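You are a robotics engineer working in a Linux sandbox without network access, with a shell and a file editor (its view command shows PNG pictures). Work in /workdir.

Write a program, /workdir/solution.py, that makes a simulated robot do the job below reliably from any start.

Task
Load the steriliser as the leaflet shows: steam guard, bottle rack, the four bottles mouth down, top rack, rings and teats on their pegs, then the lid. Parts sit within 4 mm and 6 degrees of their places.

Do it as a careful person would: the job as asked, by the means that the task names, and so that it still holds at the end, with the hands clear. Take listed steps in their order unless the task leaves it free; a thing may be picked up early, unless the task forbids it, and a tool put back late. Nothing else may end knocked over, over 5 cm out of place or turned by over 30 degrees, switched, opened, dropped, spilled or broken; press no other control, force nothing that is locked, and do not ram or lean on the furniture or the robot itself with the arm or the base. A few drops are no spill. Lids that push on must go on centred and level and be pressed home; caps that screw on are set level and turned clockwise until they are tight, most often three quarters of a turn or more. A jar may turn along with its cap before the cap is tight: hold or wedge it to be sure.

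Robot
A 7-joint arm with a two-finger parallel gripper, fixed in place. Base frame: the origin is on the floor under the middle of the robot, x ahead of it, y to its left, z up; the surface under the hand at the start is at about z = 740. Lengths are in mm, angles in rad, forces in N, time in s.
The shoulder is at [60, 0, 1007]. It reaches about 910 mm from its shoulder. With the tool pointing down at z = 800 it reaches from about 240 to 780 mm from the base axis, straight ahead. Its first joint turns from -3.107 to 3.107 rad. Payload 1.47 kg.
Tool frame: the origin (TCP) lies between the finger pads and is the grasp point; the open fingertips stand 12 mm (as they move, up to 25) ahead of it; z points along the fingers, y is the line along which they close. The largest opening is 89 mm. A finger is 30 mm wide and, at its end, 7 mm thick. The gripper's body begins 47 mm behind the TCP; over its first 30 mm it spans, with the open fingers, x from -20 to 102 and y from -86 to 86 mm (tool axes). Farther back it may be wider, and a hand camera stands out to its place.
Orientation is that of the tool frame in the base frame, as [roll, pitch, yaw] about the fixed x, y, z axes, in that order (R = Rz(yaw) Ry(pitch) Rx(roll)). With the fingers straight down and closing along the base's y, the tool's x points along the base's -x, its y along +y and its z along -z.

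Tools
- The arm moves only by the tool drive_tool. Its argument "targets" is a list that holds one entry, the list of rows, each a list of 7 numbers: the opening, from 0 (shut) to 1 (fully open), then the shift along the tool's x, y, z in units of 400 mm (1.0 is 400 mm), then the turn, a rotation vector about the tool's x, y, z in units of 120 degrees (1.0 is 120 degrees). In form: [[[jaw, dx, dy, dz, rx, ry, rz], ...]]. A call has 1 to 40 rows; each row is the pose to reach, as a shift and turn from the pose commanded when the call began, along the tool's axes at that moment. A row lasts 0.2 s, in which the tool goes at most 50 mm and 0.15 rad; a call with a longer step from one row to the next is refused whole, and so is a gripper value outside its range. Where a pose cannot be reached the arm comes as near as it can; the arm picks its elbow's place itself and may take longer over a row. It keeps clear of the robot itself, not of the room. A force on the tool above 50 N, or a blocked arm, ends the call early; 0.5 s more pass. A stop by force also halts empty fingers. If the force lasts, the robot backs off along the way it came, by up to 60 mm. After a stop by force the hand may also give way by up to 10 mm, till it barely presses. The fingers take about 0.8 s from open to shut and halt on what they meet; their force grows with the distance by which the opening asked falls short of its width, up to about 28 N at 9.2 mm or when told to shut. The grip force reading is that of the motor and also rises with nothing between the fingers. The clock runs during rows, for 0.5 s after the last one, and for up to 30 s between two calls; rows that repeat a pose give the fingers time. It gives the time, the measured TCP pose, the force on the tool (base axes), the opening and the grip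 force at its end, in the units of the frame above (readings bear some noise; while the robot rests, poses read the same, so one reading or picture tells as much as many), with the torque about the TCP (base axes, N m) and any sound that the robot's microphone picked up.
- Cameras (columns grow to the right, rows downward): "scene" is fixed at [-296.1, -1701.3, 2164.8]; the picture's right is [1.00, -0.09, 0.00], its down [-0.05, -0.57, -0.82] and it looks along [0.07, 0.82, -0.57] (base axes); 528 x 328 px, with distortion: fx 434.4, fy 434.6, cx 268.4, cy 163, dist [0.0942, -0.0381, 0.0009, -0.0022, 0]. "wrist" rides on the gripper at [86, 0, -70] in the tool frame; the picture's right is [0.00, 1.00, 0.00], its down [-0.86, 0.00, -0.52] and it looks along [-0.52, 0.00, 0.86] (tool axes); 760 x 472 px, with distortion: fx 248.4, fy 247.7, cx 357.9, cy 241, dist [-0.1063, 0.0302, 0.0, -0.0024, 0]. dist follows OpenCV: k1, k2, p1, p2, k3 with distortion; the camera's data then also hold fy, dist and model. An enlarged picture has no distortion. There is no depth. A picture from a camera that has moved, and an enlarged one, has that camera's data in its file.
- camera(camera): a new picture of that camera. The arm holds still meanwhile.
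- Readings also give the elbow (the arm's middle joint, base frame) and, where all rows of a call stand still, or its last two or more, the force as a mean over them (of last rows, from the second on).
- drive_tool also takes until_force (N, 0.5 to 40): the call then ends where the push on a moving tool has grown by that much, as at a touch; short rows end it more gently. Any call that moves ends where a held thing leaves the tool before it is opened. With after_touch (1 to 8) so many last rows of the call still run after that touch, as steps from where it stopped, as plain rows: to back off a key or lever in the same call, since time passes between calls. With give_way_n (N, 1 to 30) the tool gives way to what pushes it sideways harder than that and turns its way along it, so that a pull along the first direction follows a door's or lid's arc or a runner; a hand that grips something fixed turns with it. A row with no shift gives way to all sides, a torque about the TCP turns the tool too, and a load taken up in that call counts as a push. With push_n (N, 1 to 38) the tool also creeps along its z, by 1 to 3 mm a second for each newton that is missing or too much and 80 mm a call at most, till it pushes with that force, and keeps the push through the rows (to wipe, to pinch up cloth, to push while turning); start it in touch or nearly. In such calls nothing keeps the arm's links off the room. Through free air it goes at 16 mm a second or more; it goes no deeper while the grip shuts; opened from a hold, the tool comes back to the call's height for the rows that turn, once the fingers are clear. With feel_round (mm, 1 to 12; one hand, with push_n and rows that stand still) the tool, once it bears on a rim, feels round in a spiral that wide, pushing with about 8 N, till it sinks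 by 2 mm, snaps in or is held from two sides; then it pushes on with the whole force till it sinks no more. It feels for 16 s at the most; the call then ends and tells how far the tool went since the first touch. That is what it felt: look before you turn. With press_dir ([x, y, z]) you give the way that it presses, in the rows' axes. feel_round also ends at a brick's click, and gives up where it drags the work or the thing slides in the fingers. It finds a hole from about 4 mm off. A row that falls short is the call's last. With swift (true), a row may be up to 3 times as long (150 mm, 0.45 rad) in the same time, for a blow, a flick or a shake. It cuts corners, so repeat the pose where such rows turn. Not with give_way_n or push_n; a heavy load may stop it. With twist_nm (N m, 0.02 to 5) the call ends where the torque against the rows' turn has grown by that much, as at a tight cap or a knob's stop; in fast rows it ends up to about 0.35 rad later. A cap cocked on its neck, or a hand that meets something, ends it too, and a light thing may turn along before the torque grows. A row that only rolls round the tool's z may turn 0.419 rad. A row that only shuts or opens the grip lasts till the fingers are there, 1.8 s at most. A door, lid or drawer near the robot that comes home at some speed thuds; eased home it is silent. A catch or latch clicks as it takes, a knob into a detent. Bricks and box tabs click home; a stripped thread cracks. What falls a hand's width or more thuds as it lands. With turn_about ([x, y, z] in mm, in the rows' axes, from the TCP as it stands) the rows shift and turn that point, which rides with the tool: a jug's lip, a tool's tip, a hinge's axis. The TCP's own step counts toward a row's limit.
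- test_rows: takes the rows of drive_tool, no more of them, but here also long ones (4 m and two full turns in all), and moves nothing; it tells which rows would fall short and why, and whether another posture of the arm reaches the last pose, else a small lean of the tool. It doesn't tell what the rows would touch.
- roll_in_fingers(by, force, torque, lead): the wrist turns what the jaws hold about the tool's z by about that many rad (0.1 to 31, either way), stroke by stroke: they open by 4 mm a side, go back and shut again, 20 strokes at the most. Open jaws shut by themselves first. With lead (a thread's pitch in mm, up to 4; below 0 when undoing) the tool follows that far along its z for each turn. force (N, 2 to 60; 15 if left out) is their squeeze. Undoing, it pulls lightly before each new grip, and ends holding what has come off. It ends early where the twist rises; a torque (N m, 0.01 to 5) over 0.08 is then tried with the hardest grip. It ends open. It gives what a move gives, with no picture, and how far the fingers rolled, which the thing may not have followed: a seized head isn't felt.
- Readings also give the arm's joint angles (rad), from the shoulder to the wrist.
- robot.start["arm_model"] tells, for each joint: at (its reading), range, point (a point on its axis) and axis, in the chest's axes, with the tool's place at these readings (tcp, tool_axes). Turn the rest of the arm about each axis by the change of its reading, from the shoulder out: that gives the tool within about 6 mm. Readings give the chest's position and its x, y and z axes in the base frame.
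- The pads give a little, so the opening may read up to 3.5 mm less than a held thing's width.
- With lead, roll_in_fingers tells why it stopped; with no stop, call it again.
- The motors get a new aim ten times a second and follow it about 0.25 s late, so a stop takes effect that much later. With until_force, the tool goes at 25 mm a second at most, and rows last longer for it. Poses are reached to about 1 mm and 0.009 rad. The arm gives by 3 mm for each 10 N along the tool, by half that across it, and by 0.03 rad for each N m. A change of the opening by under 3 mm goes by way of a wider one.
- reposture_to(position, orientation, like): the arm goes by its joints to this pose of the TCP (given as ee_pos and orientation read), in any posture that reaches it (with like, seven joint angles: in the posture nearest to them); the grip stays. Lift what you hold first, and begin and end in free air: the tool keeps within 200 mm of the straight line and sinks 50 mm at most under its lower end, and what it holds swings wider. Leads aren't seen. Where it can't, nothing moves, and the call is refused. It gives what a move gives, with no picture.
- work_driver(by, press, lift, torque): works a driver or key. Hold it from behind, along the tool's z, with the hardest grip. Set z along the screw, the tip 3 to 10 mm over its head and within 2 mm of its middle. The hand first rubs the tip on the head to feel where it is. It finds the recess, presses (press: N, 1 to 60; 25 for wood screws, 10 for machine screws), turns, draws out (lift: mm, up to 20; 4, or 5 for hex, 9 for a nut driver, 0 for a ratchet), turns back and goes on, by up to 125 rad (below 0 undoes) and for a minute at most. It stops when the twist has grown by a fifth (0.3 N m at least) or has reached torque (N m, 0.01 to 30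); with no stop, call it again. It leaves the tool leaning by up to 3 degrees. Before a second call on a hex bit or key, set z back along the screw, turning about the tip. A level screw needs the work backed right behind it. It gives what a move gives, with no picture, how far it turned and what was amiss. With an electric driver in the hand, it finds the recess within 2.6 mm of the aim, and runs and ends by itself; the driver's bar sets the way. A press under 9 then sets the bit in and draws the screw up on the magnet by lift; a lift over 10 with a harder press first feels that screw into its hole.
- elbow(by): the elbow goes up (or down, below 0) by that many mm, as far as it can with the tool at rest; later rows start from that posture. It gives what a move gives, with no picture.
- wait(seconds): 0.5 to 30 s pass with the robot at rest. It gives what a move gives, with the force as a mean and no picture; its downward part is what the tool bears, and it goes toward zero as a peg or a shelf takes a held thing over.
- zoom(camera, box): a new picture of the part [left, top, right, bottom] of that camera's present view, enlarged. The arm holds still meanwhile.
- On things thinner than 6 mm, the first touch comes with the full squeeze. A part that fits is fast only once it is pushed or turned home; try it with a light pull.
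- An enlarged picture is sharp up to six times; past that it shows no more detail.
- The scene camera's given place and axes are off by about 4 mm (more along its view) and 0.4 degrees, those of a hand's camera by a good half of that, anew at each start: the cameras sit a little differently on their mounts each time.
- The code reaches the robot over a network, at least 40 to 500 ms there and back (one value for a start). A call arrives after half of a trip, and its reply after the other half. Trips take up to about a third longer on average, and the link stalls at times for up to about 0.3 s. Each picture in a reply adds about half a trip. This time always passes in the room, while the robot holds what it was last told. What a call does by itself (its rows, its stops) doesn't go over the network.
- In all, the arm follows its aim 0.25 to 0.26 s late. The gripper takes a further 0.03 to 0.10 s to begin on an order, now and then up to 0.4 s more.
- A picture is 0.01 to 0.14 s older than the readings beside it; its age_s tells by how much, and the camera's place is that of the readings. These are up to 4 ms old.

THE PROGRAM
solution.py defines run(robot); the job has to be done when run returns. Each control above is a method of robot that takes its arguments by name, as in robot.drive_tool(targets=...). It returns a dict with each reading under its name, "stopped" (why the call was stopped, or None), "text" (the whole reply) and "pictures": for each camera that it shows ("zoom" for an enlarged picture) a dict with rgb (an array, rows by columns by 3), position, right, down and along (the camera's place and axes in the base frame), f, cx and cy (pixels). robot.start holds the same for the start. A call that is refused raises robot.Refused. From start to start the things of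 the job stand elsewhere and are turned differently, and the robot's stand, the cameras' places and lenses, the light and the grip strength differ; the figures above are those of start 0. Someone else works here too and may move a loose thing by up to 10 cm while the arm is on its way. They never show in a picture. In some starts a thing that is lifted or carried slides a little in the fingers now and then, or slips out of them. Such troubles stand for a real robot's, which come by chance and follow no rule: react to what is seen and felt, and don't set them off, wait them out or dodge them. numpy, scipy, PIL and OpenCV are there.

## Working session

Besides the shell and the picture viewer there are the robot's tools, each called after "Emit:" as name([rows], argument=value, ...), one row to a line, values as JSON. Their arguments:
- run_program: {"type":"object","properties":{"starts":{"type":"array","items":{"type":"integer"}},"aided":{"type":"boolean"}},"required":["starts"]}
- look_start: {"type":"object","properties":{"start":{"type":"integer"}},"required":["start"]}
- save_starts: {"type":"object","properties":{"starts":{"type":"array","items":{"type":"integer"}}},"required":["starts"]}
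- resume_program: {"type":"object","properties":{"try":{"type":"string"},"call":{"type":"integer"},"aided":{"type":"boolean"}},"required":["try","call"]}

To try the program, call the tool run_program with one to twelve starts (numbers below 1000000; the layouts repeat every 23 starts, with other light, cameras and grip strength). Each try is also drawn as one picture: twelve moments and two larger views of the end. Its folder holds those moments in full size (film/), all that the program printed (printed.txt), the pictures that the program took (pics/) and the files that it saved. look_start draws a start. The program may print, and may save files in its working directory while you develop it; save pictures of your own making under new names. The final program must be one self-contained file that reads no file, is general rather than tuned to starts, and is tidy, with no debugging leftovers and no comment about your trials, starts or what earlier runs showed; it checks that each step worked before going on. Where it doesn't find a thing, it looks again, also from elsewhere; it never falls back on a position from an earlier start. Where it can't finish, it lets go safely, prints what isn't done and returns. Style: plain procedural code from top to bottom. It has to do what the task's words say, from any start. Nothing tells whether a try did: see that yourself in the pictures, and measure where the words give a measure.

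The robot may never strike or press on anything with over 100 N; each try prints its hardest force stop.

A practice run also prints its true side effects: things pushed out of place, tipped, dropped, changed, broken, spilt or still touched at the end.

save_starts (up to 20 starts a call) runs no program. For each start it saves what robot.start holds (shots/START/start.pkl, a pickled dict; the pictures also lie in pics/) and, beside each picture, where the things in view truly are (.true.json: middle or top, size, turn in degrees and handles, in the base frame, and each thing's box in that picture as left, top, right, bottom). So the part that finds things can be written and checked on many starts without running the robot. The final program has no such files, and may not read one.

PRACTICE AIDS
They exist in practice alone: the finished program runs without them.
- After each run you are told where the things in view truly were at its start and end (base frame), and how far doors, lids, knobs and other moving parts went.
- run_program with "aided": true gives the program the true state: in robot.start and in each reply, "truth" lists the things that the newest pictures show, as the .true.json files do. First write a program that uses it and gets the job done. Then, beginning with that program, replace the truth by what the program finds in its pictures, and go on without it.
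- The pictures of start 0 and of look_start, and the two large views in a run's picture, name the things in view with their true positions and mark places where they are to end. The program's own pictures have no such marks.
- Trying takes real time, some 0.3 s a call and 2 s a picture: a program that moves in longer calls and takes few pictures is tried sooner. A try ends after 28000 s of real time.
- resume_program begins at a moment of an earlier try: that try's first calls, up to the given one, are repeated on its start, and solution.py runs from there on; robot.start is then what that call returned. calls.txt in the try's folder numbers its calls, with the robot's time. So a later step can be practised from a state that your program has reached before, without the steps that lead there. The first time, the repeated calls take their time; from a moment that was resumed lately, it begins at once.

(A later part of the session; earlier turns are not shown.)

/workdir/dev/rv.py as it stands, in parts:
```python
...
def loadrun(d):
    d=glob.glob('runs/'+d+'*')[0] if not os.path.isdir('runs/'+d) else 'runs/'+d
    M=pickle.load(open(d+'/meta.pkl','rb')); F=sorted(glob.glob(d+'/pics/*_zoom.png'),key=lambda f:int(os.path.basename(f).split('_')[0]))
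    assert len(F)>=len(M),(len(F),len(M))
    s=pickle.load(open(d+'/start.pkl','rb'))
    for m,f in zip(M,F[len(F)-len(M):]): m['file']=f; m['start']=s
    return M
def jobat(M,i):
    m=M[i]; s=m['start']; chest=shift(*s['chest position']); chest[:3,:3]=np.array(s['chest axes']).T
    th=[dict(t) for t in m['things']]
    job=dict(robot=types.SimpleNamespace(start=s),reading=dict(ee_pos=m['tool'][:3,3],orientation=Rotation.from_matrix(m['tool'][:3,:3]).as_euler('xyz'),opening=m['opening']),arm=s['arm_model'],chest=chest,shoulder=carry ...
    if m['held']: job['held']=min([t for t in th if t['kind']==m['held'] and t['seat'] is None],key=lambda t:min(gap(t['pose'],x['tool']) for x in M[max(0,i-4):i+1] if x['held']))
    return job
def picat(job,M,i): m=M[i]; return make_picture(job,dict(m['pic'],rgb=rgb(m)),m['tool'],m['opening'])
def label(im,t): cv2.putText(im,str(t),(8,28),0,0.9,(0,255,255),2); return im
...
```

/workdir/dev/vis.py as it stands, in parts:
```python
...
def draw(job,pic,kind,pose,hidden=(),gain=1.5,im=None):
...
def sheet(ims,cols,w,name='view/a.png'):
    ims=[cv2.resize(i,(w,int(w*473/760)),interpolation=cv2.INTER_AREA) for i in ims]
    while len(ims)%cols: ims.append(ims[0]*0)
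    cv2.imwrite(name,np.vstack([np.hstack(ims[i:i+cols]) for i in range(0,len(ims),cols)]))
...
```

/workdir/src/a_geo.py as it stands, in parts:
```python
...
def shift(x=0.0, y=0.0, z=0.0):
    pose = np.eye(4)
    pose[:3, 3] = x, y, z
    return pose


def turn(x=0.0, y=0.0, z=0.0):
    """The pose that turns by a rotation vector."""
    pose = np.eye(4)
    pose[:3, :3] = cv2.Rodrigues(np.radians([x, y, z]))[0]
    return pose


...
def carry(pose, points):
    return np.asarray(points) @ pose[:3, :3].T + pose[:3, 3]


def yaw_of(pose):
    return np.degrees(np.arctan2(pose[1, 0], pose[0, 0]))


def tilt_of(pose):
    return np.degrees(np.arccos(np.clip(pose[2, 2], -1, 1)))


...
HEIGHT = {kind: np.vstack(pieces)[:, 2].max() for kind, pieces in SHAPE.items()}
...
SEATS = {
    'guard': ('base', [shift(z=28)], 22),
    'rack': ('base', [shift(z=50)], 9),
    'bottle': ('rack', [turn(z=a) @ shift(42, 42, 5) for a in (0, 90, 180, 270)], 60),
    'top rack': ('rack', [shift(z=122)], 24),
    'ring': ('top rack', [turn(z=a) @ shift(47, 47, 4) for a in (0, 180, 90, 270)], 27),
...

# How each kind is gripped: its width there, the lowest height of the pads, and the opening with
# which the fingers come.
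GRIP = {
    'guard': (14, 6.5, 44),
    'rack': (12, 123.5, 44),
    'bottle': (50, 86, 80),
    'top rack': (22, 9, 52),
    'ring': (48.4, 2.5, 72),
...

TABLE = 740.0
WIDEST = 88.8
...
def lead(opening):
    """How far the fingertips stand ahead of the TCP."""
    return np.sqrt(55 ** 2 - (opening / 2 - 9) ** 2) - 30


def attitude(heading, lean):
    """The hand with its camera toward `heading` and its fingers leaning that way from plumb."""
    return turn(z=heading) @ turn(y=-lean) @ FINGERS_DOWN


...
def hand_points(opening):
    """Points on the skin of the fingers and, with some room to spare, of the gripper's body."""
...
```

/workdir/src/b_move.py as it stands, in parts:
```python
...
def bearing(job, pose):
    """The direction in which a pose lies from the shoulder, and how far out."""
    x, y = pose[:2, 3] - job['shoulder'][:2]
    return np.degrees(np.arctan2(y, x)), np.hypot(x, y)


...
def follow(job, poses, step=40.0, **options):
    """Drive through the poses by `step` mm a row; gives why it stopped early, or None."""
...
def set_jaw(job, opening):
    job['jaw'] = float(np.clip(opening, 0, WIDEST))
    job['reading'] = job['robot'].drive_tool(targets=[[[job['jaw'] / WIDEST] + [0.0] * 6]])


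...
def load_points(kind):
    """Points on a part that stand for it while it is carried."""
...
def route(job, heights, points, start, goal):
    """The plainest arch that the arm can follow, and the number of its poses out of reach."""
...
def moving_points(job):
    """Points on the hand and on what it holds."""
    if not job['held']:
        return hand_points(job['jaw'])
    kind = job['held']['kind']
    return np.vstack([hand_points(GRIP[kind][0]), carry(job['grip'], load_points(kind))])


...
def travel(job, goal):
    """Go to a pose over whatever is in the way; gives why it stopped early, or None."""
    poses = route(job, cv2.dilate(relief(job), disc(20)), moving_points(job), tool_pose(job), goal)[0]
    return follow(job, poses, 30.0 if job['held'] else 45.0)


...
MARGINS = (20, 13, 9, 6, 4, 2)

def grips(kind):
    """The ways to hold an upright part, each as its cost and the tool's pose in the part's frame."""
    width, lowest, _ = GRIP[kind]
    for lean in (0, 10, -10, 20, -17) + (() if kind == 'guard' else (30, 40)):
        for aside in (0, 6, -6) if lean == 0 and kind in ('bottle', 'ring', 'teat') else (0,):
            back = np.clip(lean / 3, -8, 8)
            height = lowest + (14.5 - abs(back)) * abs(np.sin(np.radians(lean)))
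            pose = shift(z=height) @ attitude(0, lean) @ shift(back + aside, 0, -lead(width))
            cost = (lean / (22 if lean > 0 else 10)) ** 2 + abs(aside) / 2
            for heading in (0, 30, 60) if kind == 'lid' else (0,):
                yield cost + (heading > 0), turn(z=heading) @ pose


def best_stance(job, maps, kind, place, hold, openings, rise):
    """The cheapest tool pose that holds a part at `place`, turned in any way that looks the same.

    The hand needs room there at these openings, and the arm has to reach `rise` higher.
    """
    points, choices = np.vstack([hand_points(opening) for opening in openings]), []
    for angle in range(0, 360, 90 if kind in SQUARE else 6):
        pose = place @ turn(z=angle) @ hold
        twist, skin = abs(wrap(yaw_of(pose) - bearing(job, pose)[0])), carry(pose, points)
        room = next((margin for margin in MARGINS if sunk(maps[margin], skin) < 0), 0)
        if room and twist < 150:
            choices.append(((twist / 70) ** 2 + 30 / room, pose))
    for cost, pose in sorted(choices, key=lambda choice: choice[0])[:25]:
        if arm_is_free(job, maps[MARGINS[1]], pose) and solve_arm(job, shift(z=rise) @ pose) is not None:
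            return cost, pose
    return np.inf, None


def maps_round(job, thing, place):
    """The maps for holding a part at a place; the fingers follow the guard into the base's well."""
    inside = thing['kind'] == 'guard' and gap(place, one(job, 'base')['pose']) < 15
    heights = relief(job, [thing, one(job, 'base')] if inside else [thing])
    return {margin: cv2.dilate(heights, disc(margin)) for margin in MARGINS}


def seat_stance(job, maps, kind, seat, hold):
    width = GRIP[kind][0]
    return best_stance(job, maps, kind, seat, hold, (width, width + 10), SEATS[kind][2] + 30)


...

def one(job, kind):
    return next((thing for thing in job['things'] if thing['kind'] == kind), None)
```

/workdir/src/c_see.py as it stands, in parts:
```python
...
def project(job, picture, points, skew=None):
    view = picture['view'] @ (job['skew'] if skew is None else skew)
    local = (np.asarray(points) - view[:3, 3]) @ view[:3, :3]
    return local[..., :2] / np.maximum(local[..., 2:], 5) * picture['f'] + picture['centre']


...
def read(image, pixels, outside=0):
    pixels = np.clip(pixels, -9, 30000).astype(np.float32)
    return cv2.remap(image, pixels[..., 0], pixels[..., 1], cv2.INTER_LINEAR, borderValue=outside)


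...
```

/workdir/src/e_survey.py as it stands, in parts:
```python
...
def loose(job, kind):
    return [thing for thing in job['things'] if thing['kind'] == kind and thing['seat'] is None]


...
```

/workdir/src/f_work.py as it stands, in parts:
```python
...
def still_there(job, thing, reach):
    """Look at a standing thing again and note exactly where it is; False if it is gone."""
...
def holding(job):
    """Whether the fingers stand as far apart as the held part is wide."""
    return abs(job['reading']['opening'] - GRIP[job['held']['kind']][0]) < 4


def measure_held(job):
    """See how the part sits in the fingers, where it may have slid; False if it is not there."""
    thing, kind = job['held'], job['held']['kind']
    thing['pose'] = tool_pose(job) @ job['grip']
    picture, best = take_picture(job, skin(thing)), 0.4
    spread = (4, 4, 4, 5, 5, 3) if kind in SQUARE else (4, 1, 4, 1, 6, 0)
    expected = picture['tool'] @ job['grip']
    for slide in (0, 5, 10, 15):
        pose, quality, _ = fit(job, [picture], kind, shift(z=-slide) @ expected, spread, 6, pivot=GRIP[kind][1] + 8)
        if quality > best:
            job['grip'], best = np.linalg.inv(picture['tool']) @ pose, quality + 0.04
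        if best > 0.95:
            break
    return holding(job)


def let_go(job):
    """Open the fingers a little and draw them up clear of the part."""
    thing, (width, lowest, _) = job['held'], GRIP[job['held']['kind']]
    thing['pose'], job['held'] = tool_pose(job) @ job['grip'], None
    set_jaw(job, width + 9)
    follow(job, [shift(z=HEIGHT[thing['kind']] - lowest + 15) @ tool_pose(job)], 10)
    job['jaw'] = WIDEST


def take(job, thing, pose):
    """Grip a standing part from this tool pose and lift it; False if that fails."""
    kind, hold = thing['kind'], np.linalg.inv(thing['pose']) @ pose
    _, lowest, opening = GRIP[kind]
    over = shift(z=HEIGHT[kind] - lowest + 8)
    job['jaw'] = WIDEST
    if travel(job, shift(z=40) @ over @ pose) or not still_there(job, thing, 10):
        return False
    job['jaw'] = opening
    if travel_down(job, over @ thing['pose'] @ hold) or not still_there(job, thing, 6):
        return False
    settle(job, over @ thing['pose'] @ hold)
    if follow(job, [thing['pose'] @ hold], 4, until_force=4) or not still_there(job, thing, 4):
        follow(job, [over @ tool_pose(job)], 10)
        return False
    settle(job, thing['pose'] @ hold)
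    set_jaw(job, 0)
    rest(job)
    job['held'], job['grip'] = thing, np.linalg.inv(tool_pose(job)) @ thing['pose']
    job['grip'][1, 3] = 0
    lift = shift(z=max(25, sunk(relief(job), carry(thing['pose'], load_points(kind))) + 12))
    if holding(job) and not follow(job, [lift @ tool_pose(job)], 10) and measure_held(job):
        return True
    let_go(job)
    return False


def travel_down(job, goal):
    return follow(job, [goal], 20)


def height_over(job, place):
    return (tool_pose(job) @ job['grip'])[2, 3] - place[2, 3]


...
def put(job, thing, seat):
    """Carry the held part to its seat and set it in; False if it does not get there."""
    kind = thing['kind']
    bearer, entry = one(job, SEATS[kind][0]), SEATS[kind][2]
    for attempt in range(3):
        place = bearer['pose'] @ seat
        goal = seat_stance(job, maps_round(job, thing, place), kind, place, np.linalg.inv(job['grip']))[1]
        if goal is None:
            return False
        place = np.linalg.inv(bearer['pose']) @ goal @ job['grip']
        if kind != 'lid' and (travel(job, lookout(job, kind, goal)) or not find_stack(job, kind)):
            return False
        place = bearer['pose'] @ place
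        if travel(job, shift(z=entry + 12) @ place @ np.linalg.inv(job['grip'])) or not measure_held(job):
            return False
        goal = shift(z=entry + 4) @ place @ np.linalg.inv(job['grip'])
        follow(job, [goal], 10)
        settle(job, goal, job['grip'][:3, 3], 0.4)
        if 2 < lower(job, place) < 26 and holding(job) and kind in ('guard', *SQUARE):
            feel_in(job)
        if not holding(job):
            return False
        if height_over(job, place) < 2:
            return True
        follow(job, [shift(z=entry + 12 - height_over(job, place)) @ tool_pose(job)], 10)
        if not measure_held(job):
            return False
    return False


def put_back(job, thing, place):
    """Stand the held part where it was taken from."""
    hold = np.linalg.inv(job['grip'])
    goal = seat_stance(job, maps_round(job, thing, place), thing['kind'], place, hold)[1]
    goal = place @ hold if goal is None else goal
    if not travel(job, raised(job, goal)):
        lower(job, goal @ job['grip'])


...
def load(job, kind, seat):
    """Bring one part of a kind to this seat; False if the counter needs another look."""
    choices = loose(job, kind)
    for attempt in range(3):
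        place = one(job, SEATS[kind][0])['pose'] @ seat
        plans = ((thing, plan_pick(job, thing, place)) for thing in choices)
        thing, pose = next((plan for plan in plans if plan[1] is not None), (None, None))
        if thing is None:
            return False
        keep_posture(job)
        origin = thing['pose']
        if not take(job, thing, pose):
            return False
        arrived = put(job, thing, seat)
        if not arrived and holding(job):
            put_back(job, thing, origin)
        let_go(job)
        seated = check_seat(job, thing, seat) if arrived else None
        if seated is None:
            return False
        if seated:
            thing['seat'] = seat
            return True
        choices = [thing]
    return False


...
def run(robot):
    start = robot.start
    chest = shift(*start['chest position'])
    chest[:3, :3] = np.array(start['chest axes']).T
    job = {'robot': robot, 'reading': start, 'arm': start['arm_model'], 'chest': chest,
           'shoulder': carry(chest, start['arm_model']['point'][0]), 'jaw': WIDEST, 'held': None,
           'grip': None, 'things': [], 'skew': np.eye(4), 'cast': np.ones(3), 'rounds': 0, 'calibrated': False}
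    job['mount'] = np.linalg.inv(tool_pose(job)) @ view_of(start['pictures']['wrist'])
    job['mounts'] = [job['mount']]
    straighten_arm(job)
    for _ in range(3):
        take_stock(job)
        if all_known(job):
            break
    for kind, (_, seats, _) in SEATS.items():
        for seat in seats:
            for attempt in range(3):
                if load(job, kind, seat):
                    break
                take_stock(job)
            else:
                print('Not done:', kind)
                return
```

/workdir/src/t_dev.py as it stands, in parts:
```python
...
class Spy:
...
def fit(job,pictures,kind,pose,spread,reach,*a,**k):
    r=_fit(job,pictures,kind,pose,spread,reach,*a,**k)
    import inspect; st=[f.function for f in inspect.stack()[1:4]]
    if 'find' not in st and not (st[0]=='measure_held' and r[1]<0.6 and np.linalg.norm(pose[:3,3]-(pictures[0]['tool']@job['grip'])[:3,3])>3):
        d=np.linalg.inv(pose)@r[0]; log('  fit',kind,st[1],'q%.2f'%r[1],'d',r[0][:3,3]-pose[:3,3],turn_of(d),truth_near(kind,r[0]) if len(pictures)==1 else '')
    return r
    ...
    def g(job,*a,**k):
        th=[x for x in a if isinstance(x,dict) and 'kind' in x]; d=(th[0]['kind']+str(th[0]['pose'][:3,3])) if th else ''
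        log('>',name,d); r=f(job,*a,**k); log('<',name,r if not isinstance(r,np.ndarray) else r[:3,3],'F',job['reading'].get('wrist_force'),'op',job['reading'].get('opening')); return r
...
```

```bash
cd /workdir && export OMP_NUM_THREADS=1 && cat > dev/np1.py <<'E'
from rv import *
import time
ims=[]
for r in ('013_start10','013_start16'):
    M=loadrun(r); job=jobat(M,len(M)-1)
    tr=one(job,'draining tray')
    for t in job['things']:
        if t['kind'] in('ring','teat') and t['seat'] is None: print(r,t['kind'],t['pose'][:3,3].round(),(np.linalg.inv(tr['pose'])@t['pose'])[:3,3].round())
    print('tray',tr['pose'][:3,3],yaw_of(tr['pose']))
    th=loose(job,'ring')[0]
    seat=one(job,'top rack')['pose']@SEATS['ring'][1][3]
    here,there=maps_round(job,th,th['pose']),maps_round(job,th,seat)
    for cost,hold in sorted(grips('ring'),key=lambda g:g[0]):
        print(round(cost,2),best_stance(job,here,'ring',th['pose'],hold,(48.4,72),80)[0],seat_stance(job,there,'ring',seat,hold)[0])
    best=sorted(range(len(M)-9,len(M)),key=lambda i:np.linalg.norm(M[i]['tool'][:2,3]-th['pose'][:2,3]))[0]
    pic=picat(job,M,best); uv=project(job,pic,th['pose'][:3,3]).astype(int)
    im=np.clip(pic['rgb'][:,:,::-1]*1.3,0,255).astype(np.uint8); im=cv2.copyMakeBorder(im,100,100,130,130,0)
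    ims.append(cv2.resize(im[uv[1]+20:uv[1]+180,uv[0]:uv[0]+260],(760,473),interpolation=cv2.INTER_CUBIC))
sheet(ims,2,700)
E
python dev/np1.py
```

```text
013_start10 ring [732.  94. 744.] [133.  34.   4.]
013_start10 teat [759. 168. 744.] [ 99. 105.   4.]
013_start10 teat [464. 206. 744.] [-136.  -76.    4.]
013_start10 teat [443. 130. 740.] [ -98. -145.    0.]
013_start10 teat [706. -14. 740.] [190. -62.   0.]
tray [614.53 163.6  740.  ] -44.958177851346456
0.0 inf 3.6124874864189382
0.21 inf 3.6132262048643526
0.83 inf 3.506209020575925
1.0 inf 3.61175141139167
1.86 inf 3.4434187310826956
2.89 inf 3.3675637568870993
3.0 inf 3.6061427936963253
3.0 inf 3.6845681423409657
3.31 inf 3.4452526464555415
013_start16 ring [ 599. -142.  744.] [-78.  98.   4.]
013_start16 teat [ 681. -180.  740.] [-39. 180.   0.]
013_start16 teat [ 476. -183.  744.] [-36. -25.   4.]
013_start16 teat [ 513. -243.  744.] [24. 11.  4.]
013_start16 teat [ 333. -113.  740.] [-107. -168.    0.]
tray [ 501.16 -219.46  740.  ] -89.89347137584011
0.0 inf 3.960852537667832
0.21 inf 4.105893654237535
0.83 inf 3.337584724180708
1.0 inf 4.102108425293111
1.86 inf 3.3376401163117166
2.89 inf 3.957912478959856
3.0 inf 3.947038353096764
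3.0 inf 5.057362111250744
3.31 inf 3.3377182745472895
```

View /workdir/view/a.png

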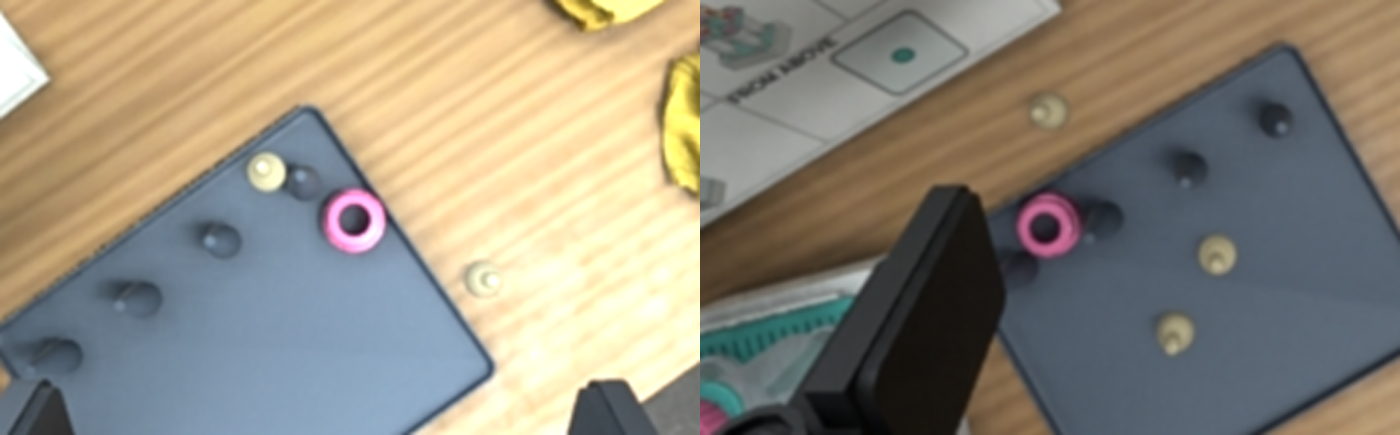

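```bash
cd /workdir && export OMP_NUM_THREADS=1 && python - <<'E'
import json,glob
seen=set()
for f in sorted(glob.glob('shots/[0-3]/pics/*.true.json')):
    T=json.load(open(f))
    T=T if isinstance(T,list) else T.get('things',T)
    for t in T:
        if t['name'] not in seen: seen.add(t['name']); print({k:v for k,v in t.items() if k not in('box',)})
E
grep -n "take ring\|take_stock $" runs/013_start10/log.txt runs/013_start16/log.txt; cat dev/events.py
```

```text
{'name': 'steriliser base', 'centre': [518.0, 214.0, 769.0], 'size': [176.0, 176.0, 59.0], 'yaw': -86.0, 'tilt': 0, 'foot_top_z': [740.0, 799.0]}
{'name': 'steam guard', 'centre': [618.0, 390.0, 753.0], 'size': [61.0, 61.0, 19.0], 'yaw': -120.0, 'tilt': 0, 'foot_top_z': [744.0, 763.0]}
{'name': 'bottle rack', 'centre': [405.0, 453.0, 817.0], 'size': [150.0, 150.0, 146.0], 'yaw': -95.0, 'tilt': 0, 'foot_top_z': [744.0, 890.0]}
{'name': 'top rack', 'centre': [422.0, 628.0, 761.0], 'size': [150.0, 150.0, 34.0], 'yaw': -95.0, 'tilt': 0, 'foot_top_z': [744.0, 778.0]}
{'name': 'steriliser lid', 'centre': [605.0, 598.0, 848.0], 'size': [172.0, 172.0, 208.0], 'yaw': -95.0, 'tilt': 0, 'foot_top_z': [744.0, 952.0]}
{'name': 'washed bottle', 'centre': [689.0, 119.0, 796.0], 'size': [52.0, 50.0, 112.0], 'yaw': 105.0, 'tilt': 0, 'foot_top_z': [740.0, 852.0]}
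{'name': 'washed ring', 'centre': [693.0, -35.0, 750.0], 'size': [49.0, 48.0, 21.0], 'yaw': -51.0, 'tilt': 0, 'foot_top_z': [740.0, 761.0]}
{'name': 'washed teat', 'centre': [318.0, -83.0, 758.0], 'size': [30.0, 29.0, 36.0], 'yaw': -100.0, 'tilt': 0, 'foot_top_z': [740.0, 775.0]}
{'name': 'rack tray', 'centre': [134.0, 594.0, 746.0], 'size': [350.0, 370.0, 12.0], 'yaw': -45.0, 'tilt': 0, 'foot_top_z': [740.0, 752.0]}
runs/013_start10/log.txt:3:   0 #2   p-1  > take_stock 
runs/013_start10/log.txt:50: 164 #104 p24  > take_stock 
runs/013_start10/log.txt:86: 235 #150 p37  > take_stock 
runs/013_start10/log.txt:220: 554 #379 p85  > take_stock 
runs/013_start10/log.txt:261: 662 #447 p101 > take ring[526.5 145.  744. ]
runs/013_start10/log.txt:279: 708 #482 p108 > take ring[643.  143.2 744. ]
runs/013_start10/log.txt:297: 754 #516 p115 > take ring[266.8 289.1 740. ]
runs/013_start10/log.txt:315: 797 #547 p122 > take_stock 
runs/013_start10/log.txt:329: 838 #574 p131 > take_stock 
runs/013_start10/log.txt:343: 878 #601 p140 > take_stock 
runs/013_start16/log.txt:3:   0 #2   p-1  > take_stock 
runs/013_start16/log.txt:158: 370 #285 p62  > take ring[ 406.1 -193.8  744. ]
runs/013_start16/log.txt:176: 407 #317 p69  > take ring[347.9   0.9 740. ]
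runs/013_start16/log.txt:196: 452 #355 p76  > take ring[ 493.7 -478.1  740. ]
runs/013_start16/log.txt:214: 494 #390 p83  > take_stock 
runs/013_start16/log.txt:230: 530 #419 p92  > take_stock 
runs/013_start16/log.txt:244: 566 #446 p101 > take_stock 
from rv import *
def events(d):
    M=loadrun(d); last=[]; out=[]
    for i,m in enumerate(M):
        for t in m['truth'] or []:
            k=NAMES.get(t['name'],t['name']); c=np.array(t['centre'],float)
            if m['held']==k and np.linalg.norm(c-carry(m['tool']@m['grip'],(0,0,HEIGHT[k]/2)))<30:
                e=c-carry(m['tool']@m['grip'],(0,0,HEIGHT[k]/2))-[0,0,{'lid':-1.3,'ring':-1,'rack':1}.get(k,0)]
                if np.linalg.norm(e)>2.5 or t['tilt']>3: out.append('p%d in hand %s %s tilt %s'%(i,k,carry(turn(z=-yaw_of(m['tool'])),e).round(1),t['tilt']))
                near=[u for u in last if u['k']==k and u['i']>=i-3 and np.linalg.norm(u['c']-c)<45]
                last=[u for u in last if not any(u is v for v in near)]
                continue
            cs=[u for u in last if u['k']==k and u['i']<i]
            same=[u for u in cs if np.linalg.norm(u['c']-c)<2.5]
            if same: same[0].update(c=c,i=i); continue
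            if i>14 and m['tag']!='look_at' or i>14 and not (M[i-1]['held']==k):
                u=min(cs,key=lambda u:np.linalg.norm(u['c']-c),default=None)
                out.append('p%d new %s %s tilt %s nearest %s'%(i,k,c,t.get('tilt'),u and (u['c'],'p%d'%u['i'])))
                if u and np.linalg.norm(u['c']-c)<15: u.update(c=c,i=i); continue
            last.append(dict(k=k,c=c,i=i))
    return out
if __name__=='__main__':
    for d in sys.argv[1:]:
        print(d); print('\n'.join('  '+e for e in events(d)[:14]))
```

```bash
cd /workdir && export OMP_NUM_THREADS=1 && sed -n '36,50p;68,86p' runs/013_start10/log.txt | cut -c1-220; echo ...; sed -n '205,220p' runs/013_start10/log.txt | cut -c1-220; python dev/events.py 013_start10 013_start14 013_start15 013_start16 013_start17 013_start18 | grep -v " new " | cut -c1-120
```

```text
 139 #85  p20  > take rack[203.4 472.8 744. ]
 143 #88  p21    fit rack still_there q0.99 d [ 0.2 -0.6  0. ] [ 0.  0. -0.] true[ 0.4 -0.2  1.2] tilt 0
 146 #91  p22    fit rack still_there q0.98 d [ 0.3 -0.   0.1] [0.  0.  0.1] true[ 0.2 -0.2  1.1] tilt 0
 151 #95  p23    fit rack still_there q0.99 d [-0.  -0.2 -0.1] [ 0.  0. -0.] true[0.2 0.  1.2] tilt 0
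 158 #101 p24    fit rack take q0.80 d [ 0.   0.5 -0. ] [0.2 0.  0. ] true[0.5 0.4 0.6] tilt 0
 158 #101 p24    fit rack take q0.81 d [0.  0.5 4.9] [ 0.2 -0.   0. ] true[0.5 0.4 0.7] tilt 0
 158 #101 p24    fit rack take q0.61 d [-1.2  1.3  4.9] [ 1.1 -0.1  0. ] true[1.1 0.4 5.7] tilt 0
 158 #101 p24  < take True F [-0.3, 1.0, -1.9] op 11.9
 158 #101 p24  > put rack[203.1 471.1 768.3]
 158 #102 p24  STOP drive_tool stopped in row 4: the held thing left the tool; the commanded pose is now the measured one
 158 #102 p24  TEXT drive_tool 0] chest axes: [[1.0, 0.0, 0.0], [0.0, 1.0, 0.0], [0.0, 0.0, 1.0]] stopped in row 4: the held thing left the tool; the commanded pose is now the measured one
 161 #102 p24  < put False F [0.1, 0.2, 0.2] op 0.0
 161 #102 p24  > let_go 
 164 #104 p24  < let_go None F [-0.2, -0.5, -0.4] op 20.9
 164 #104 p24  > take_stock 
 206 #133 p33    fit ring review q0.91 d [-0.4  0.   0. ] [0. 0. 0.] 
 206 #133 p33    fit ring review q0.84 d [-0.4  0.1  0. ] [0. 0. 0.] 
 206 #133 p33    fit teat review q0.87 d [ 0.2 -0.3  0. ] [0. 0. 0.] 
 206 #133 p33    fit teat review q0.89 d [-0.3 -0.4  0. ] [0. 0. 0.] 
 206 #133 p33    fit teat review q0.69 d [-0.3  0.5  0. ] [0. 0. 0.] 
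 206 #133 p33    fit teat review q0.87 d [0.2 1.4 0. ] [0. 0. 0.] 
 206 #133 p33  < take_stock None F [0.3, -0.6, -0.7] op 88.9
 206 #133 p33  > take rack[218.1 478.8 744. ]
 217 #136 p34    fit rack still_there q0.82 d [ 0.8 -0.5 -0. ] [ 0.   0.  -0.2] true[ 0.1 -0.3  1.3] tilt 0
 220 #139 p35    fit rack still_there q0.83 d [ 0.1  0.  -0. ] [0.  0.  0.1] true[-0.1 -0.3  1.3] tilt 0
 224 #142 p36    fit rack still_there q0.82 d [-0.  -0.2  0.2] [0. 0. 0.] true[-0.  -0.1  1.1] tilt 0
 231 #148 p37    fit rack take q0.45 d [-2.3  2.2  0.1] [0.8 1.3 0.7] true[  0.4  -3.1 -24.1] tilt 0
 231 #148 p37    fit rack take q0.64 d [ 0.5 -1.4 -9.6] [-0.8  1.   0.6] true[-0.7 -0.5 -9.4] tilt 0
 231 #148 p37    fit rack take q0.71 d [ 1.1 -2.1 -7.7] [-0.9  0.6  0.7] true[-0.8  0.4 -6.3] tilt 0
 231 #148 p37    fit rack take q0.75 d [ 1.  -2.  -3.2] [-0.8  1.   0.8] true[-1.1  0.1 -5.8] tilt 0
 231 #148 p37  > let_go 
 235 #150 p37  < let_go None F [-0.2, 0.2, 0.1] op 20.6
 235 #150 p37  < take False F [-0.2, 0.2, 0.1] op 20.6
 235 #150 p37  > take_stock 
...
 527 #362 p81    fit bottle g q0.89 d [-0.4 -1.5  0. ] [0. 0. 0.] true[0.5 0.1 0.3] tilt 0
 527 #362 p81    fit bottle g q0.90 d [-0.3 -1.4 -0.1] [ 0.   0.1 -0. ] true[ 0.4  0.2 -0.3] tilt 0
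 527 #362 p81  < check_seat True F [-0.6, 0.0, -0.6] op 89.0
 527 #362 p81  > take top rack[ 72.6 590.6 744. ]
 534 #365 p82    fit top rack still_there q0.99 d [ 0.9 -0.9 -0.4] [0.  0.  0.1] true[-0.4  0.3  0.4] tilt 0
 538 #368 p83    fit top rack still_there q1.00 d [ 0.1 -0.4 -0. ] [0. 0. 0.] true[-0.5  0.6  0.4] tilt 0
 542 #371 p84    fit top rack still_there q0.94 d [-0.   0.3  0.2] [0. 0. 0.] true[-0.5  0.3  0.2] tilt 0
 548 #376 p85    fit top rack take q0.98 d [ 0.2 -0.7  0.1] [-0.1 -0.1 -0. ] true[ 0.6  0.5 -0.1] tilt 0
 548 #376 p85  < take True F [0.6, 0.4, -0.7] op 21.9
 548 #376 p85  > put top rack[ 73.8 589.1 768.3]
 548 #377 p85  STOP drive_tool stopped in row 8: the held thing left the tool; the commanded pose is now the measured one
 548 #377 p85  TEXT drive_tool  [[1.0, -0.0002, -0.0002], [0.0002, 1.0, 0.0], [0.0002, 0.0, 1.0]] stopped in row 8: the held thing left the tool; the commanded pose is now the measured one
 551 #377 p85  < put False F [1.9, 0.8, 0.8] op 0.0
 551 #377 p85  > let_go 
 554 #379 p85  < let_go None F [-0.2, -1.0, 0.4] op 30.6
 554 #379 p85  > take_stock 
013_start10
  p37 in hand rack [ -0.3  -0.2 -25.1] tilt 0
013_start14
013_start15
013_start16
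013_start17
  p48 in hand bottle [-0.1  0.  -5.8] tilt 1
  p90 in hand ring [  1.2   2.  -24.2] tilt 0
013_start18
  p116 in hand teat [1.8 0.2 1.8] tilt 1
```

```bash
cd /workdir && export OMP_NUM_THREADS=1 && python - <<'E'
import re
def sub(f,a,b,n=1):
    s=open(f).read(); assert s.count(a)>=1,(f,a); 
    if n==1: assert s.count(a)==1,(f,a,s.count(a))
    open(f,'w').write(s.replace(a,b))
f='src/a_geo.py'
s=open(f).read(); i=s.index('# How each kind is gripped'); j=s.index('TABLE = 740')
s=s[:i]+'''# The ways to grip each kind, the surest first: its width there, the lowest height of the pads,
# the opening with which the fingers come, and how far the hand may lean.
GRIPS = {
    'guard': [(14, 6.5, 44, 20)],
    'rack': [(12, 123.5, 44, 40)],
    'bottle': [(50, 86, 80, 40), (50, 86, 63, 40)],
    'top rack': [(22, 9, 52, 40)],
    'ring': [(48.4, 2.5, 72, 40), (48.4, 2.5, 60, 40), (41.8, 13.3, 60, 10)],
    'teat': [(12.4, 21, 44, 40), (12.4, 21, 26, 40)],
    'lid': [(32, 187, 66, 40)],
}

'''+s[j:]
open(f,'w').write(s)
f='src/b_move.py'
sub(f,'''    kind = job['held']['kind']
    return np.vstack([hand_points(GRIP[kind][0]), carry(job['grip'], load_points(kind))])''',
'''    load = carry(job['grip'], load_points(job['held']['kind']))
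    return np.vstack([hand_points(job['way']['width']), load])''')
s=open(f).read(); i=s.index('def grips(kind)'); j=s.index('def best_stance')
s=s[:i]+'''def ways_to_hold(kind):
    """The grips on an upright part, cheapest first; `hold` is the tool's pose in the part's frame."""
    ways = []
    for rank, (width, lowest, opening, steepest) in enumerate(GRIPS[kind]):
        for lean in (lean for lean in (0, 10, -10, 20, -17, 30, 40) if abs(lean) <= steepest):
            back = np.clip(lean / 3, -8, 8)
            height = lowest + (14.5 - abs(back)) * abs(np.sin(np.radians(lean)))
            for aside in (0, 6, -6) if lean == 0 and kind in ('bottle', 'ring', 'teat') else (0,):
                hold = shift(z=height) @ attitude(0, lean) @ shift(back + aside, 0, -lead(width))
                cost = 4 * rank + (lean / (22 if lean > 0 else 10)) ** 2 + abs(aside) / 2
                ways += [{'cost': cost + (heading > 0), 'hold': turn(z=heading) @ hold,
                          'width': width, 'lowest': lowest, 'opening': opening}
                         for heading in ((0, 30, 60) if kind == 'lid' else (0,))]
    return sorted(ways, key=lambda way: way['cost'])


'''+s[j:]
i=s.index('def seat_stance'); j=s.index('def one(')
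s=s[:i]+'''def seat_stance(job, maps, kind, seat, hold, width):
    return best_stance(job, maps, kind, seat, hold, (width, width + 10), SEATS[kind][2] + 30)


def plan_pick(job, thing, seat):
    """A grip, with the tool's `pose`, from which the part can be carried to its seat, or None."""
    kind, best, least = thing['kind'], None, np.inf
    here, there = maps_round(job, thing, thing['pose']), maps_round(job, thing, seat)
    for way in ways_to_hold(kind):
        if way['cost'] + 60 / MARGINS[0] > least:
            break
        hold, width = way['hold'], way['width']
        taking, start = best_stance(job, here, kind, thing['pose'], hold, (width, way['opening']), 80)
        if start is None:
            continue
        setting, goal = seat_stance(job, there, kind, seat, hold, width)
        cost = way['cost'] + taking + setting
        if cost < least:
            points = np.vstack([hand_points(width), carry(np.linalg.inv(hold), load_points(kind))])
            cost += 20 * (route(job, here[MARGINS[0]], points, start, goal)[1] > 0)
        if cost < least:
            best, least = dict(way, pose=start), cost
    return best


'''+s[j:]
open(f,'w').write(s)
f='src/f_work.py'
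sub(f,"GRIP[job['held']['kind']][0]) < 4","job['way']['width']) < 4")
sub(f,"""        pose, quality, _ = fit(job, [picture], kind, shift(z=-slide) @ expected, spread, 6, pivot=GRIP[kind][1] + 8)""",
"""        pose, quality, _ = fit(job, [picture], kind, shift(z=-slide) @ expected, spread, 6,
                               pivot=job['way']['lowest'] + 8)""")
sub(f,"""    thing, (width, lowest, _) = job['held'], GRIP[job['held']['kind']]
""","""    thing, way = job['held'], job['way']
""")
sub(f,"set_jaw(job, width + 9)","set_jaw(job, way['width'] + 9)")
sub(f,"HEIGHT[thing['kind']] - lowest + 15","HEIGHT[thing['kind']] - way['lowest'] + 15")
sub(f,'''def take(job, thing, pose):
    """Grip a standing part from this tool pose and lift it; False if that fails."""
    kind, hold = thing['kind'], np.linalg.inv(thing['pose']) @ pose
    _, lowest, opening = GRIP[kind]
    over = shift(z=HEIGHT[kind] - lowest + 8)
    job['jaw'] = WIDEST
    if travel(job, shift(z=40) @ over @ pose) or not still_there(job, thing, 10):
        return False
    job['jaw'] = opening
    if travel_down(job, over @ thing['pose'] @ hold) or not still_there(job, thing, 6):''',
'''def take(job, thing, way):
    """Grip a standing part in this way and lift it; False if that fails."""
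    kind, hold = thing['kind'], np.linalg.inv(thing['pose']) @ way['pose']
    over = shift(z=HEIGHT[kind] - way['lowest'] + 8)
    job['jaw'], job['way'] = WIDEST, way
    if travel(job, shift(z=40) @ over @ way['pose']) or not still_there(job, thing, 10):
        return False
    job['jaw'] = way['opening']
    if follow(job, [over @ thing['pose'] @ hold], 20) or not still_there(job, thing, 6):''')
sub(f,'''def travel_down(job, goal):
    return follow(job, [goal], 20)


''','')
sub(f,"""        goal = seat_stance(job, maps_round(job, thing, place), kind, place, np.linalg.inv(job['grip']))[1]
""","""        goal = stance_at(job, place)
""")
sub(f,"""    hold = np.linalg.inv(job['grip'])
    goal = seat_stance(job, maps_round(job, thing, place), thing['kind'], place, hold)[1]
    goal = place @ hold if goal is None else goal
""","""    goal = stance_at(job, place)
    goal = place @ np.linalg.inv(job['grip']) if goal is None else goal
""")
sub(f,'''def height_over(job, place):''','''def stance_at(job, place):
    """The best tool pose that sets the held part at a place, or None."""
    thing, hold = job['held'], np.linalg.inv(job['grip'])
    return seat_stance(job, maps_round(job, thing, place), thing['kind'], place, hold, job['way']['width'])[1]


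def height_over(job, place):''')
sub(f,"thing, pose = next(","thing, way = next(")
sub(f,"if not take(job, thing, pose):","if not take(job, thing, way):")
sub(f,"'grip': None, 'things'","'grip': None, 'way': None, 'things'")
E
grep -n "GRIP\[" src/[a-h]*; cat > dev/np1.py <<'E'
from rv import *
import time
for r in ('013_start10','013_start16'):
    M=loadrun(r); job=jobat(M,len(M)-1)
    for k in ('ring','teat'):
      for th in loose(job,k):
        seat=one(job,'top rack')['pose']@SEATS[k][1][3]
        t=time.time(); w=plan_pick(job,th,seat)
        print(r,k,th['pose'][:3,3].round(),w and (w['width'],w['opening'],round(w['cost'],1),round(yaw_of(w['pose'])-bearing(job,w['pose'])[0]),round(180-tilt_of(w['pose']))),round(time.time()-t,1))
E
python dev/np1.py; sed -n 222,258p runs/013_start10/log.txt | grep -v review | cut -c1-150 | head
```

```text
013_start10 ring [732.  94. 744.] (41.8, 60, 8.0, 46, 0) 5.4
013_start10 teat [759. 168. 744.] (12.4, 44, 0.2, 65, 10) 5.3
013_start10 teat [464. 206. 744.] (12.4, 44, 0.8, 15, 20) 1.2
013_start10 teat [443. 130. 740.] (12.4, 44, 0.2, -1, 10) 0.8
013_start10 teat [706. -14. 740.] (12.4, 44, 0.2, 1, 10) 0.8
013_start16 ring [ 599. -142.  744.] (41.8, 60, 8.0, -75, 0) 3.8
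013_start16 teat [ 681. -180.  740.] (12.4, 44, 0.8, -2, 20) 1.1
013_start16 teat [ 476. -183.  744.] (12.4, 44, 0.2, 0, 10) 0.7
013_start16 teat [ 513. -243.  744.] (12.4, 44, 0.2, -2, 10) 0.9
013_start16 teat [ 333. -113.  740.] (12.4, 44, 0.2, -1, 10) 1.2
 558 #381 p85  < straighten_arm None F [-0.2, -0.2, -0.1] op 88.7
 597 #405 p93  > straighten_arm 
 601 #407 p93  < straighten_arm None F [0.3, 0.6, -0.3] op 88.7
 605 #410 p94  < take_stock None F [-0.3, -0.4, 0.4] op 88.7
 605 #410 p94  > take top rack[ 73.1 592.8 744. ]
 616 #413 p95    fit top rack still_there q0.99 d [ 0.9 -0.9 -0.4] [ 0.  0. -0.] true[0.  0.1 0.4] tilt 0
 620 #416 p96    fit top rack still_there q1.00 d [0.1 0.1 0.1] [0. 0. 0.] true[-0.1 -0.   0.4] tilt 0
 630 #424 p97    fit top rack still_there q0.91 d [-0.   0.1  0.3] [ 0.   0.  -0.1] true[-0.1 -0.1  0.1] tilt 0
 636 #430 p98    fit top rack take q1.00 d [-0.2 -0.4 -0.2] [-0.1 -0.3  0.1] true[ 0.6  0.5 -0.4] tilt 0
 636 #430 p98  < take True F [-0.5, -0.1, -0.6] op 21.9
```

```bash
cd /workdir && grep -n -A32 "> take lid" runs/013_start14/log.txt | cut -c1-150 | head -48; for r in 15 17 18; do grep -A20 "> take lid" runs/013_start$r/log.txt | tail -12 | grep "fit lid g\|lower\|check" | cut -c1-150; done
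```

```text
298: 724 #609 p118 > take lid[633.4 508.5 744. ]
299- 729 #612 p119   fit lid still_there q0.82 d [-1.2 -0.7  1.4] [ 0.   0.  -0.2] true[-0.2  0.2 -1.7] tilt 0
300- 732 #615 p120   fit lid still_there q0.82 d [-0.   0.3 -0.3] [ 0.   0.  -0.1] true[-0.2 -0.1 -1.3] tilt 0
301- 739 #623 p121   fit lid still_there q0.75 d [ 0.3 -0.3 -0.2] [0.  0.  0.1] true[-0.5  0.2 -1.1] tilt 0
302- 744 #629 p122   fit lid take q0.77 d [ 0.3  1.1 -0.3] [ 0.3 -0.2  0.1] true[-0.6 -0.6 -0.7] tilt 0
303- 744 #629 p122   fit lid take q0.77 d [0.3 1.1 4.7] [ 0.3 -0.2  0.1] true[-0.6 -0.6 -0.7] tilt 0
304- 744 #629 p122   fit lid take q0.62 d [1.6 3.1 0.3] [ 1.2 -0.7  0.1] true[-1.1 -0.9  8.7] tilt 0
305- 744 #629 p122   fit lid take q0.63 d [1.6 3.  5.3] [ 1.2 -0.8  0.2] true[-0.9 -0.8  8.8] tilt 0
306- 744 #629 p122 < take True F [0.2, -0.2, -4.0] op 30.8
307- 744 #629 p122 > put lid[633.4 506.9 768.6]
308- 750 #632 p123   fit lid put q0.75 d [ 0.4 -0.1 -0. ] [-0.  -0.1 -0. ] true[-0.4  0.4 -1.3] tilt 0
309- 750 #632 p123   fit lid put q0.63 d [0.8 0.5 3.3] [-0.2 -0.1 -0. ] true[-0.9 -0.5  0.4] tilt 0
310- 750 #632 p123   fit lid put q0.69 d [1.6 2.  0.6] [ 1.  -0.6 -0.1] true[-0.6  0.1  8.1] tilt 0
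311- 750 #632 p123   fit lid put q0.70 d [1.6 2.1 5.6] [ 1.  -0.6 -0.2] true[-0.7  0.1  8.1] tilt 0
312- 755 #638 p123 > lower 
313- 765 #640 p123 < lower 10.070422953696834 F [-0.3, -0.1, -2.9] op 30.8
314- 765 #640 p123 > feel_in 
315- 784 #642 p123 < feel_in None F [2.3, 2.9, 3.4] op 30.8
316- 784 #642 p123 < put True F [2.3, 2.9, 3.4] op 30.8
317- 784 #642 p123 > let_go 
318- 788 #644 p123 < let_go None F [0.0, -0.2, 0.9] op 40.7
319- 788 #644 p123 > check_seat lid[573.7 185.2 790.1]
320- 791 #647 p124   fit lid g q0.52 d [0.5 1.5 0. ] [ 0.  0. -1.] true[-0.3 -0.7 -0.1] tilt 0
321- 791 #647 p124   fit lid g q0.88 d [2.6 0.4 1.8] [-0.1 -0.8 -1.1] true[-0.9  0.1 -2.2] tilt 0
322- 791 #647 p124 < check_seat False F [-0.8, -1.1, 0.4] op 88.3
323: 791 #647 p124 > take lid[576.3 185.6 792. ]
324- 794 #650 p125   fit lid still_there q0.87 d [ 0.1 -0.1 -0.3] [-0. -0.  0.] true[-1.   0.2 -1.9] tilt 0
325- 796 #653 p126   fit lid still_there q0.83 d [-0.3  0.2 -0.6] [ 0.   0.  -0.1] true[-0.7  0.  -1.3] tilt 0
326- 803 #661 p127   fit lid still_there q0.82 d [ 0.1  0.  -0.7] [-0.  0.  0.] true[-0.8  0.  -0.6] tilt 0
327- 816 #671 p128   fit lid take q0.69 d [-0.9  0.5  0.1] [0.3 0.4 0.2] true[-0.2  0.1 -1.1] tilt 0
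328- 816 #671 p128 < take True F [0.4, -0.4, -3.3] op 30.7
329- 816 #671 p128 > put lid[576.9 186.7 965.9]
330- 818 #674 p129   fit lid put q0.71 d [ 0.6  0.1 -0.1] [ 0.1 -0.2  0. ] true[-0.9  0.2 -1. ] tilt 0
331- 821 #677 p129 > lower 
332- 832 #679 p129 < lower 0.6394723562802938 F [0.7, 0.1, -2.0] op 30.7
333- 832 #679 p129 < put True F [0.7, 0.1, -2.0] op 30.7
334- 832 #679 p129 > let_go 
335- 835 #681 p129 < let_go None F [0.0, -0.1, 0.0] op 41.1
336- 835 #681 p129 > check_seat lid[573.5 187.  790.5]
337- 837 #684 p130   fit lid g q0.60 d [-1.4 -0.2  0. ] [ 0.   0.  -0.8] true[-0.1  0.2 -0.1] tilt 0
338- 837 #684 p130   fit lid g q0.91 d [ 1.7 -0.3  1.5] [-0.2 -0.7 -0.1] true[-1.5  0.1 -2.2] tilt 0
339- 837 #684 p130 < check_seat True F [0.7, -0.4, 0.4] op 88.6
 756 #606 p123 > lower 
 766 #608 p123 < lower 1.0431840223502604 F [0.4, -0.3, -2.0] op 30.8
 769 #610 p123 > check_seat lid[361.  389.1 791.2]
 772 #613 p124   fit lid g q0.69 d [-0.1  1.2  0. ] [0.  0.  0.2] true[ 0.1 -1.3 -0.4] tilt 0
1025 #724 p139 > lower 
1036 #726 p139 < lower -0.8306438723092242 F [-1.4, -0.1, 0.4] op 30.9
1039 #728 p139 > check_seat lid[466.9 271.1 789.2]
1043 #731 p140   fit lid g q0.82 d [-0.4 -2.7  0. ] [ 0.   0.  -0.3] true[-0.5  0.7 -0.2] tilt 0
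1043 #731 p140   fit lid g q0.79 d [ 0.  -1.8  2. ] [-0.   0.   0.2] true[-0.8  0.1 -1.4] tilt 0
1043 #731 p140 < check_seat True F [0.9, 0.7, 0.4] op 88.7
 953 #617 p123 > lower 
 965 #619 p123 < lower 0.4837395244015852 F [0.6, -1.4, -3.4] op 30.9
 968 #621 p123 > check_seat lid[571.5  69.6 790.5]
 971 #624 p124   fit lid g q0.58 d [-0.5  0.3  0. ] [0.  0.  0.1] true[-0.   0.1 -0.2] tilt 0
 971 #624 p124   fit lid g q0.81 d [ 0.9 -0.7  1.2] [-0.2 -0.4  0.1] true[-0.4  0.9 -1.9] tilt 0
 971 #624 p124 < check_seat True F [0.6, -0.2, -0.4] op 88.8
```

```bash
cd /workdir && export OMP_NUM_THREADS=1 && cat > dev/lid1.py <<'E'
from rv import *
ims=[]
for r,idx in (('013_start14',(119,121,123,130)),('013_start18',(119,124))):
    M=loadrun(r)
    for i in idx:
        job=jobat(M,i); pic=picat(job,M,i); t=one(job,'lid')
        T=[x for x in M[i]['truth'] if x['name']=='steriliser lid'][0]
        p0=pic['tool']@job['grip'] if job['held'] else t['pose']
        p=shift(T['centre'][0],T['centre'][1],T['foot_top_z'][0])@turn(z=yaw_of(p0))
        p,q,_=fit(job,[pic],'lid',p,(1,1,0,0,0,2),3); print(r,i,q,p[:3,3],T['centre'],T['foot_top_z'])
        ims.append(label(draw(job,pic,'lid',p,gain=1.1),i))
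sheet(ims,2,760)
E
python dev/lid1.py
```

```text
013_start14 119 0.754 [631.73 508.34 744.  ] [632.0, 508.0, 848.0] [744.0, 952.0]
013_start14 121 0.6666666666666666 [632.67 508.12 744.  ] [632.0, 508.0, 848.0] [744.0, 952.0]
013_start14 123 0.6231454005934718 [570.66 190.13 962.  ] [570.0, 190.0, 1066.0] [962.0, 1170.0]
013_start14 130 0.4583333333333333 [572.01 186.68 790.  ] [572.0, 187.0, 894.0] [790.0, 998.0]
013_start18 119 0.7242718446601941 [603.89 449.67 744.  ] [604.0, 450.0, 848.0] [744.0, 952.0]
013_start18 124 0.40653357531760437 [571.    69.89 790.  ] [571.0, 70.0, 894.0] [790.0, 998.0]
```

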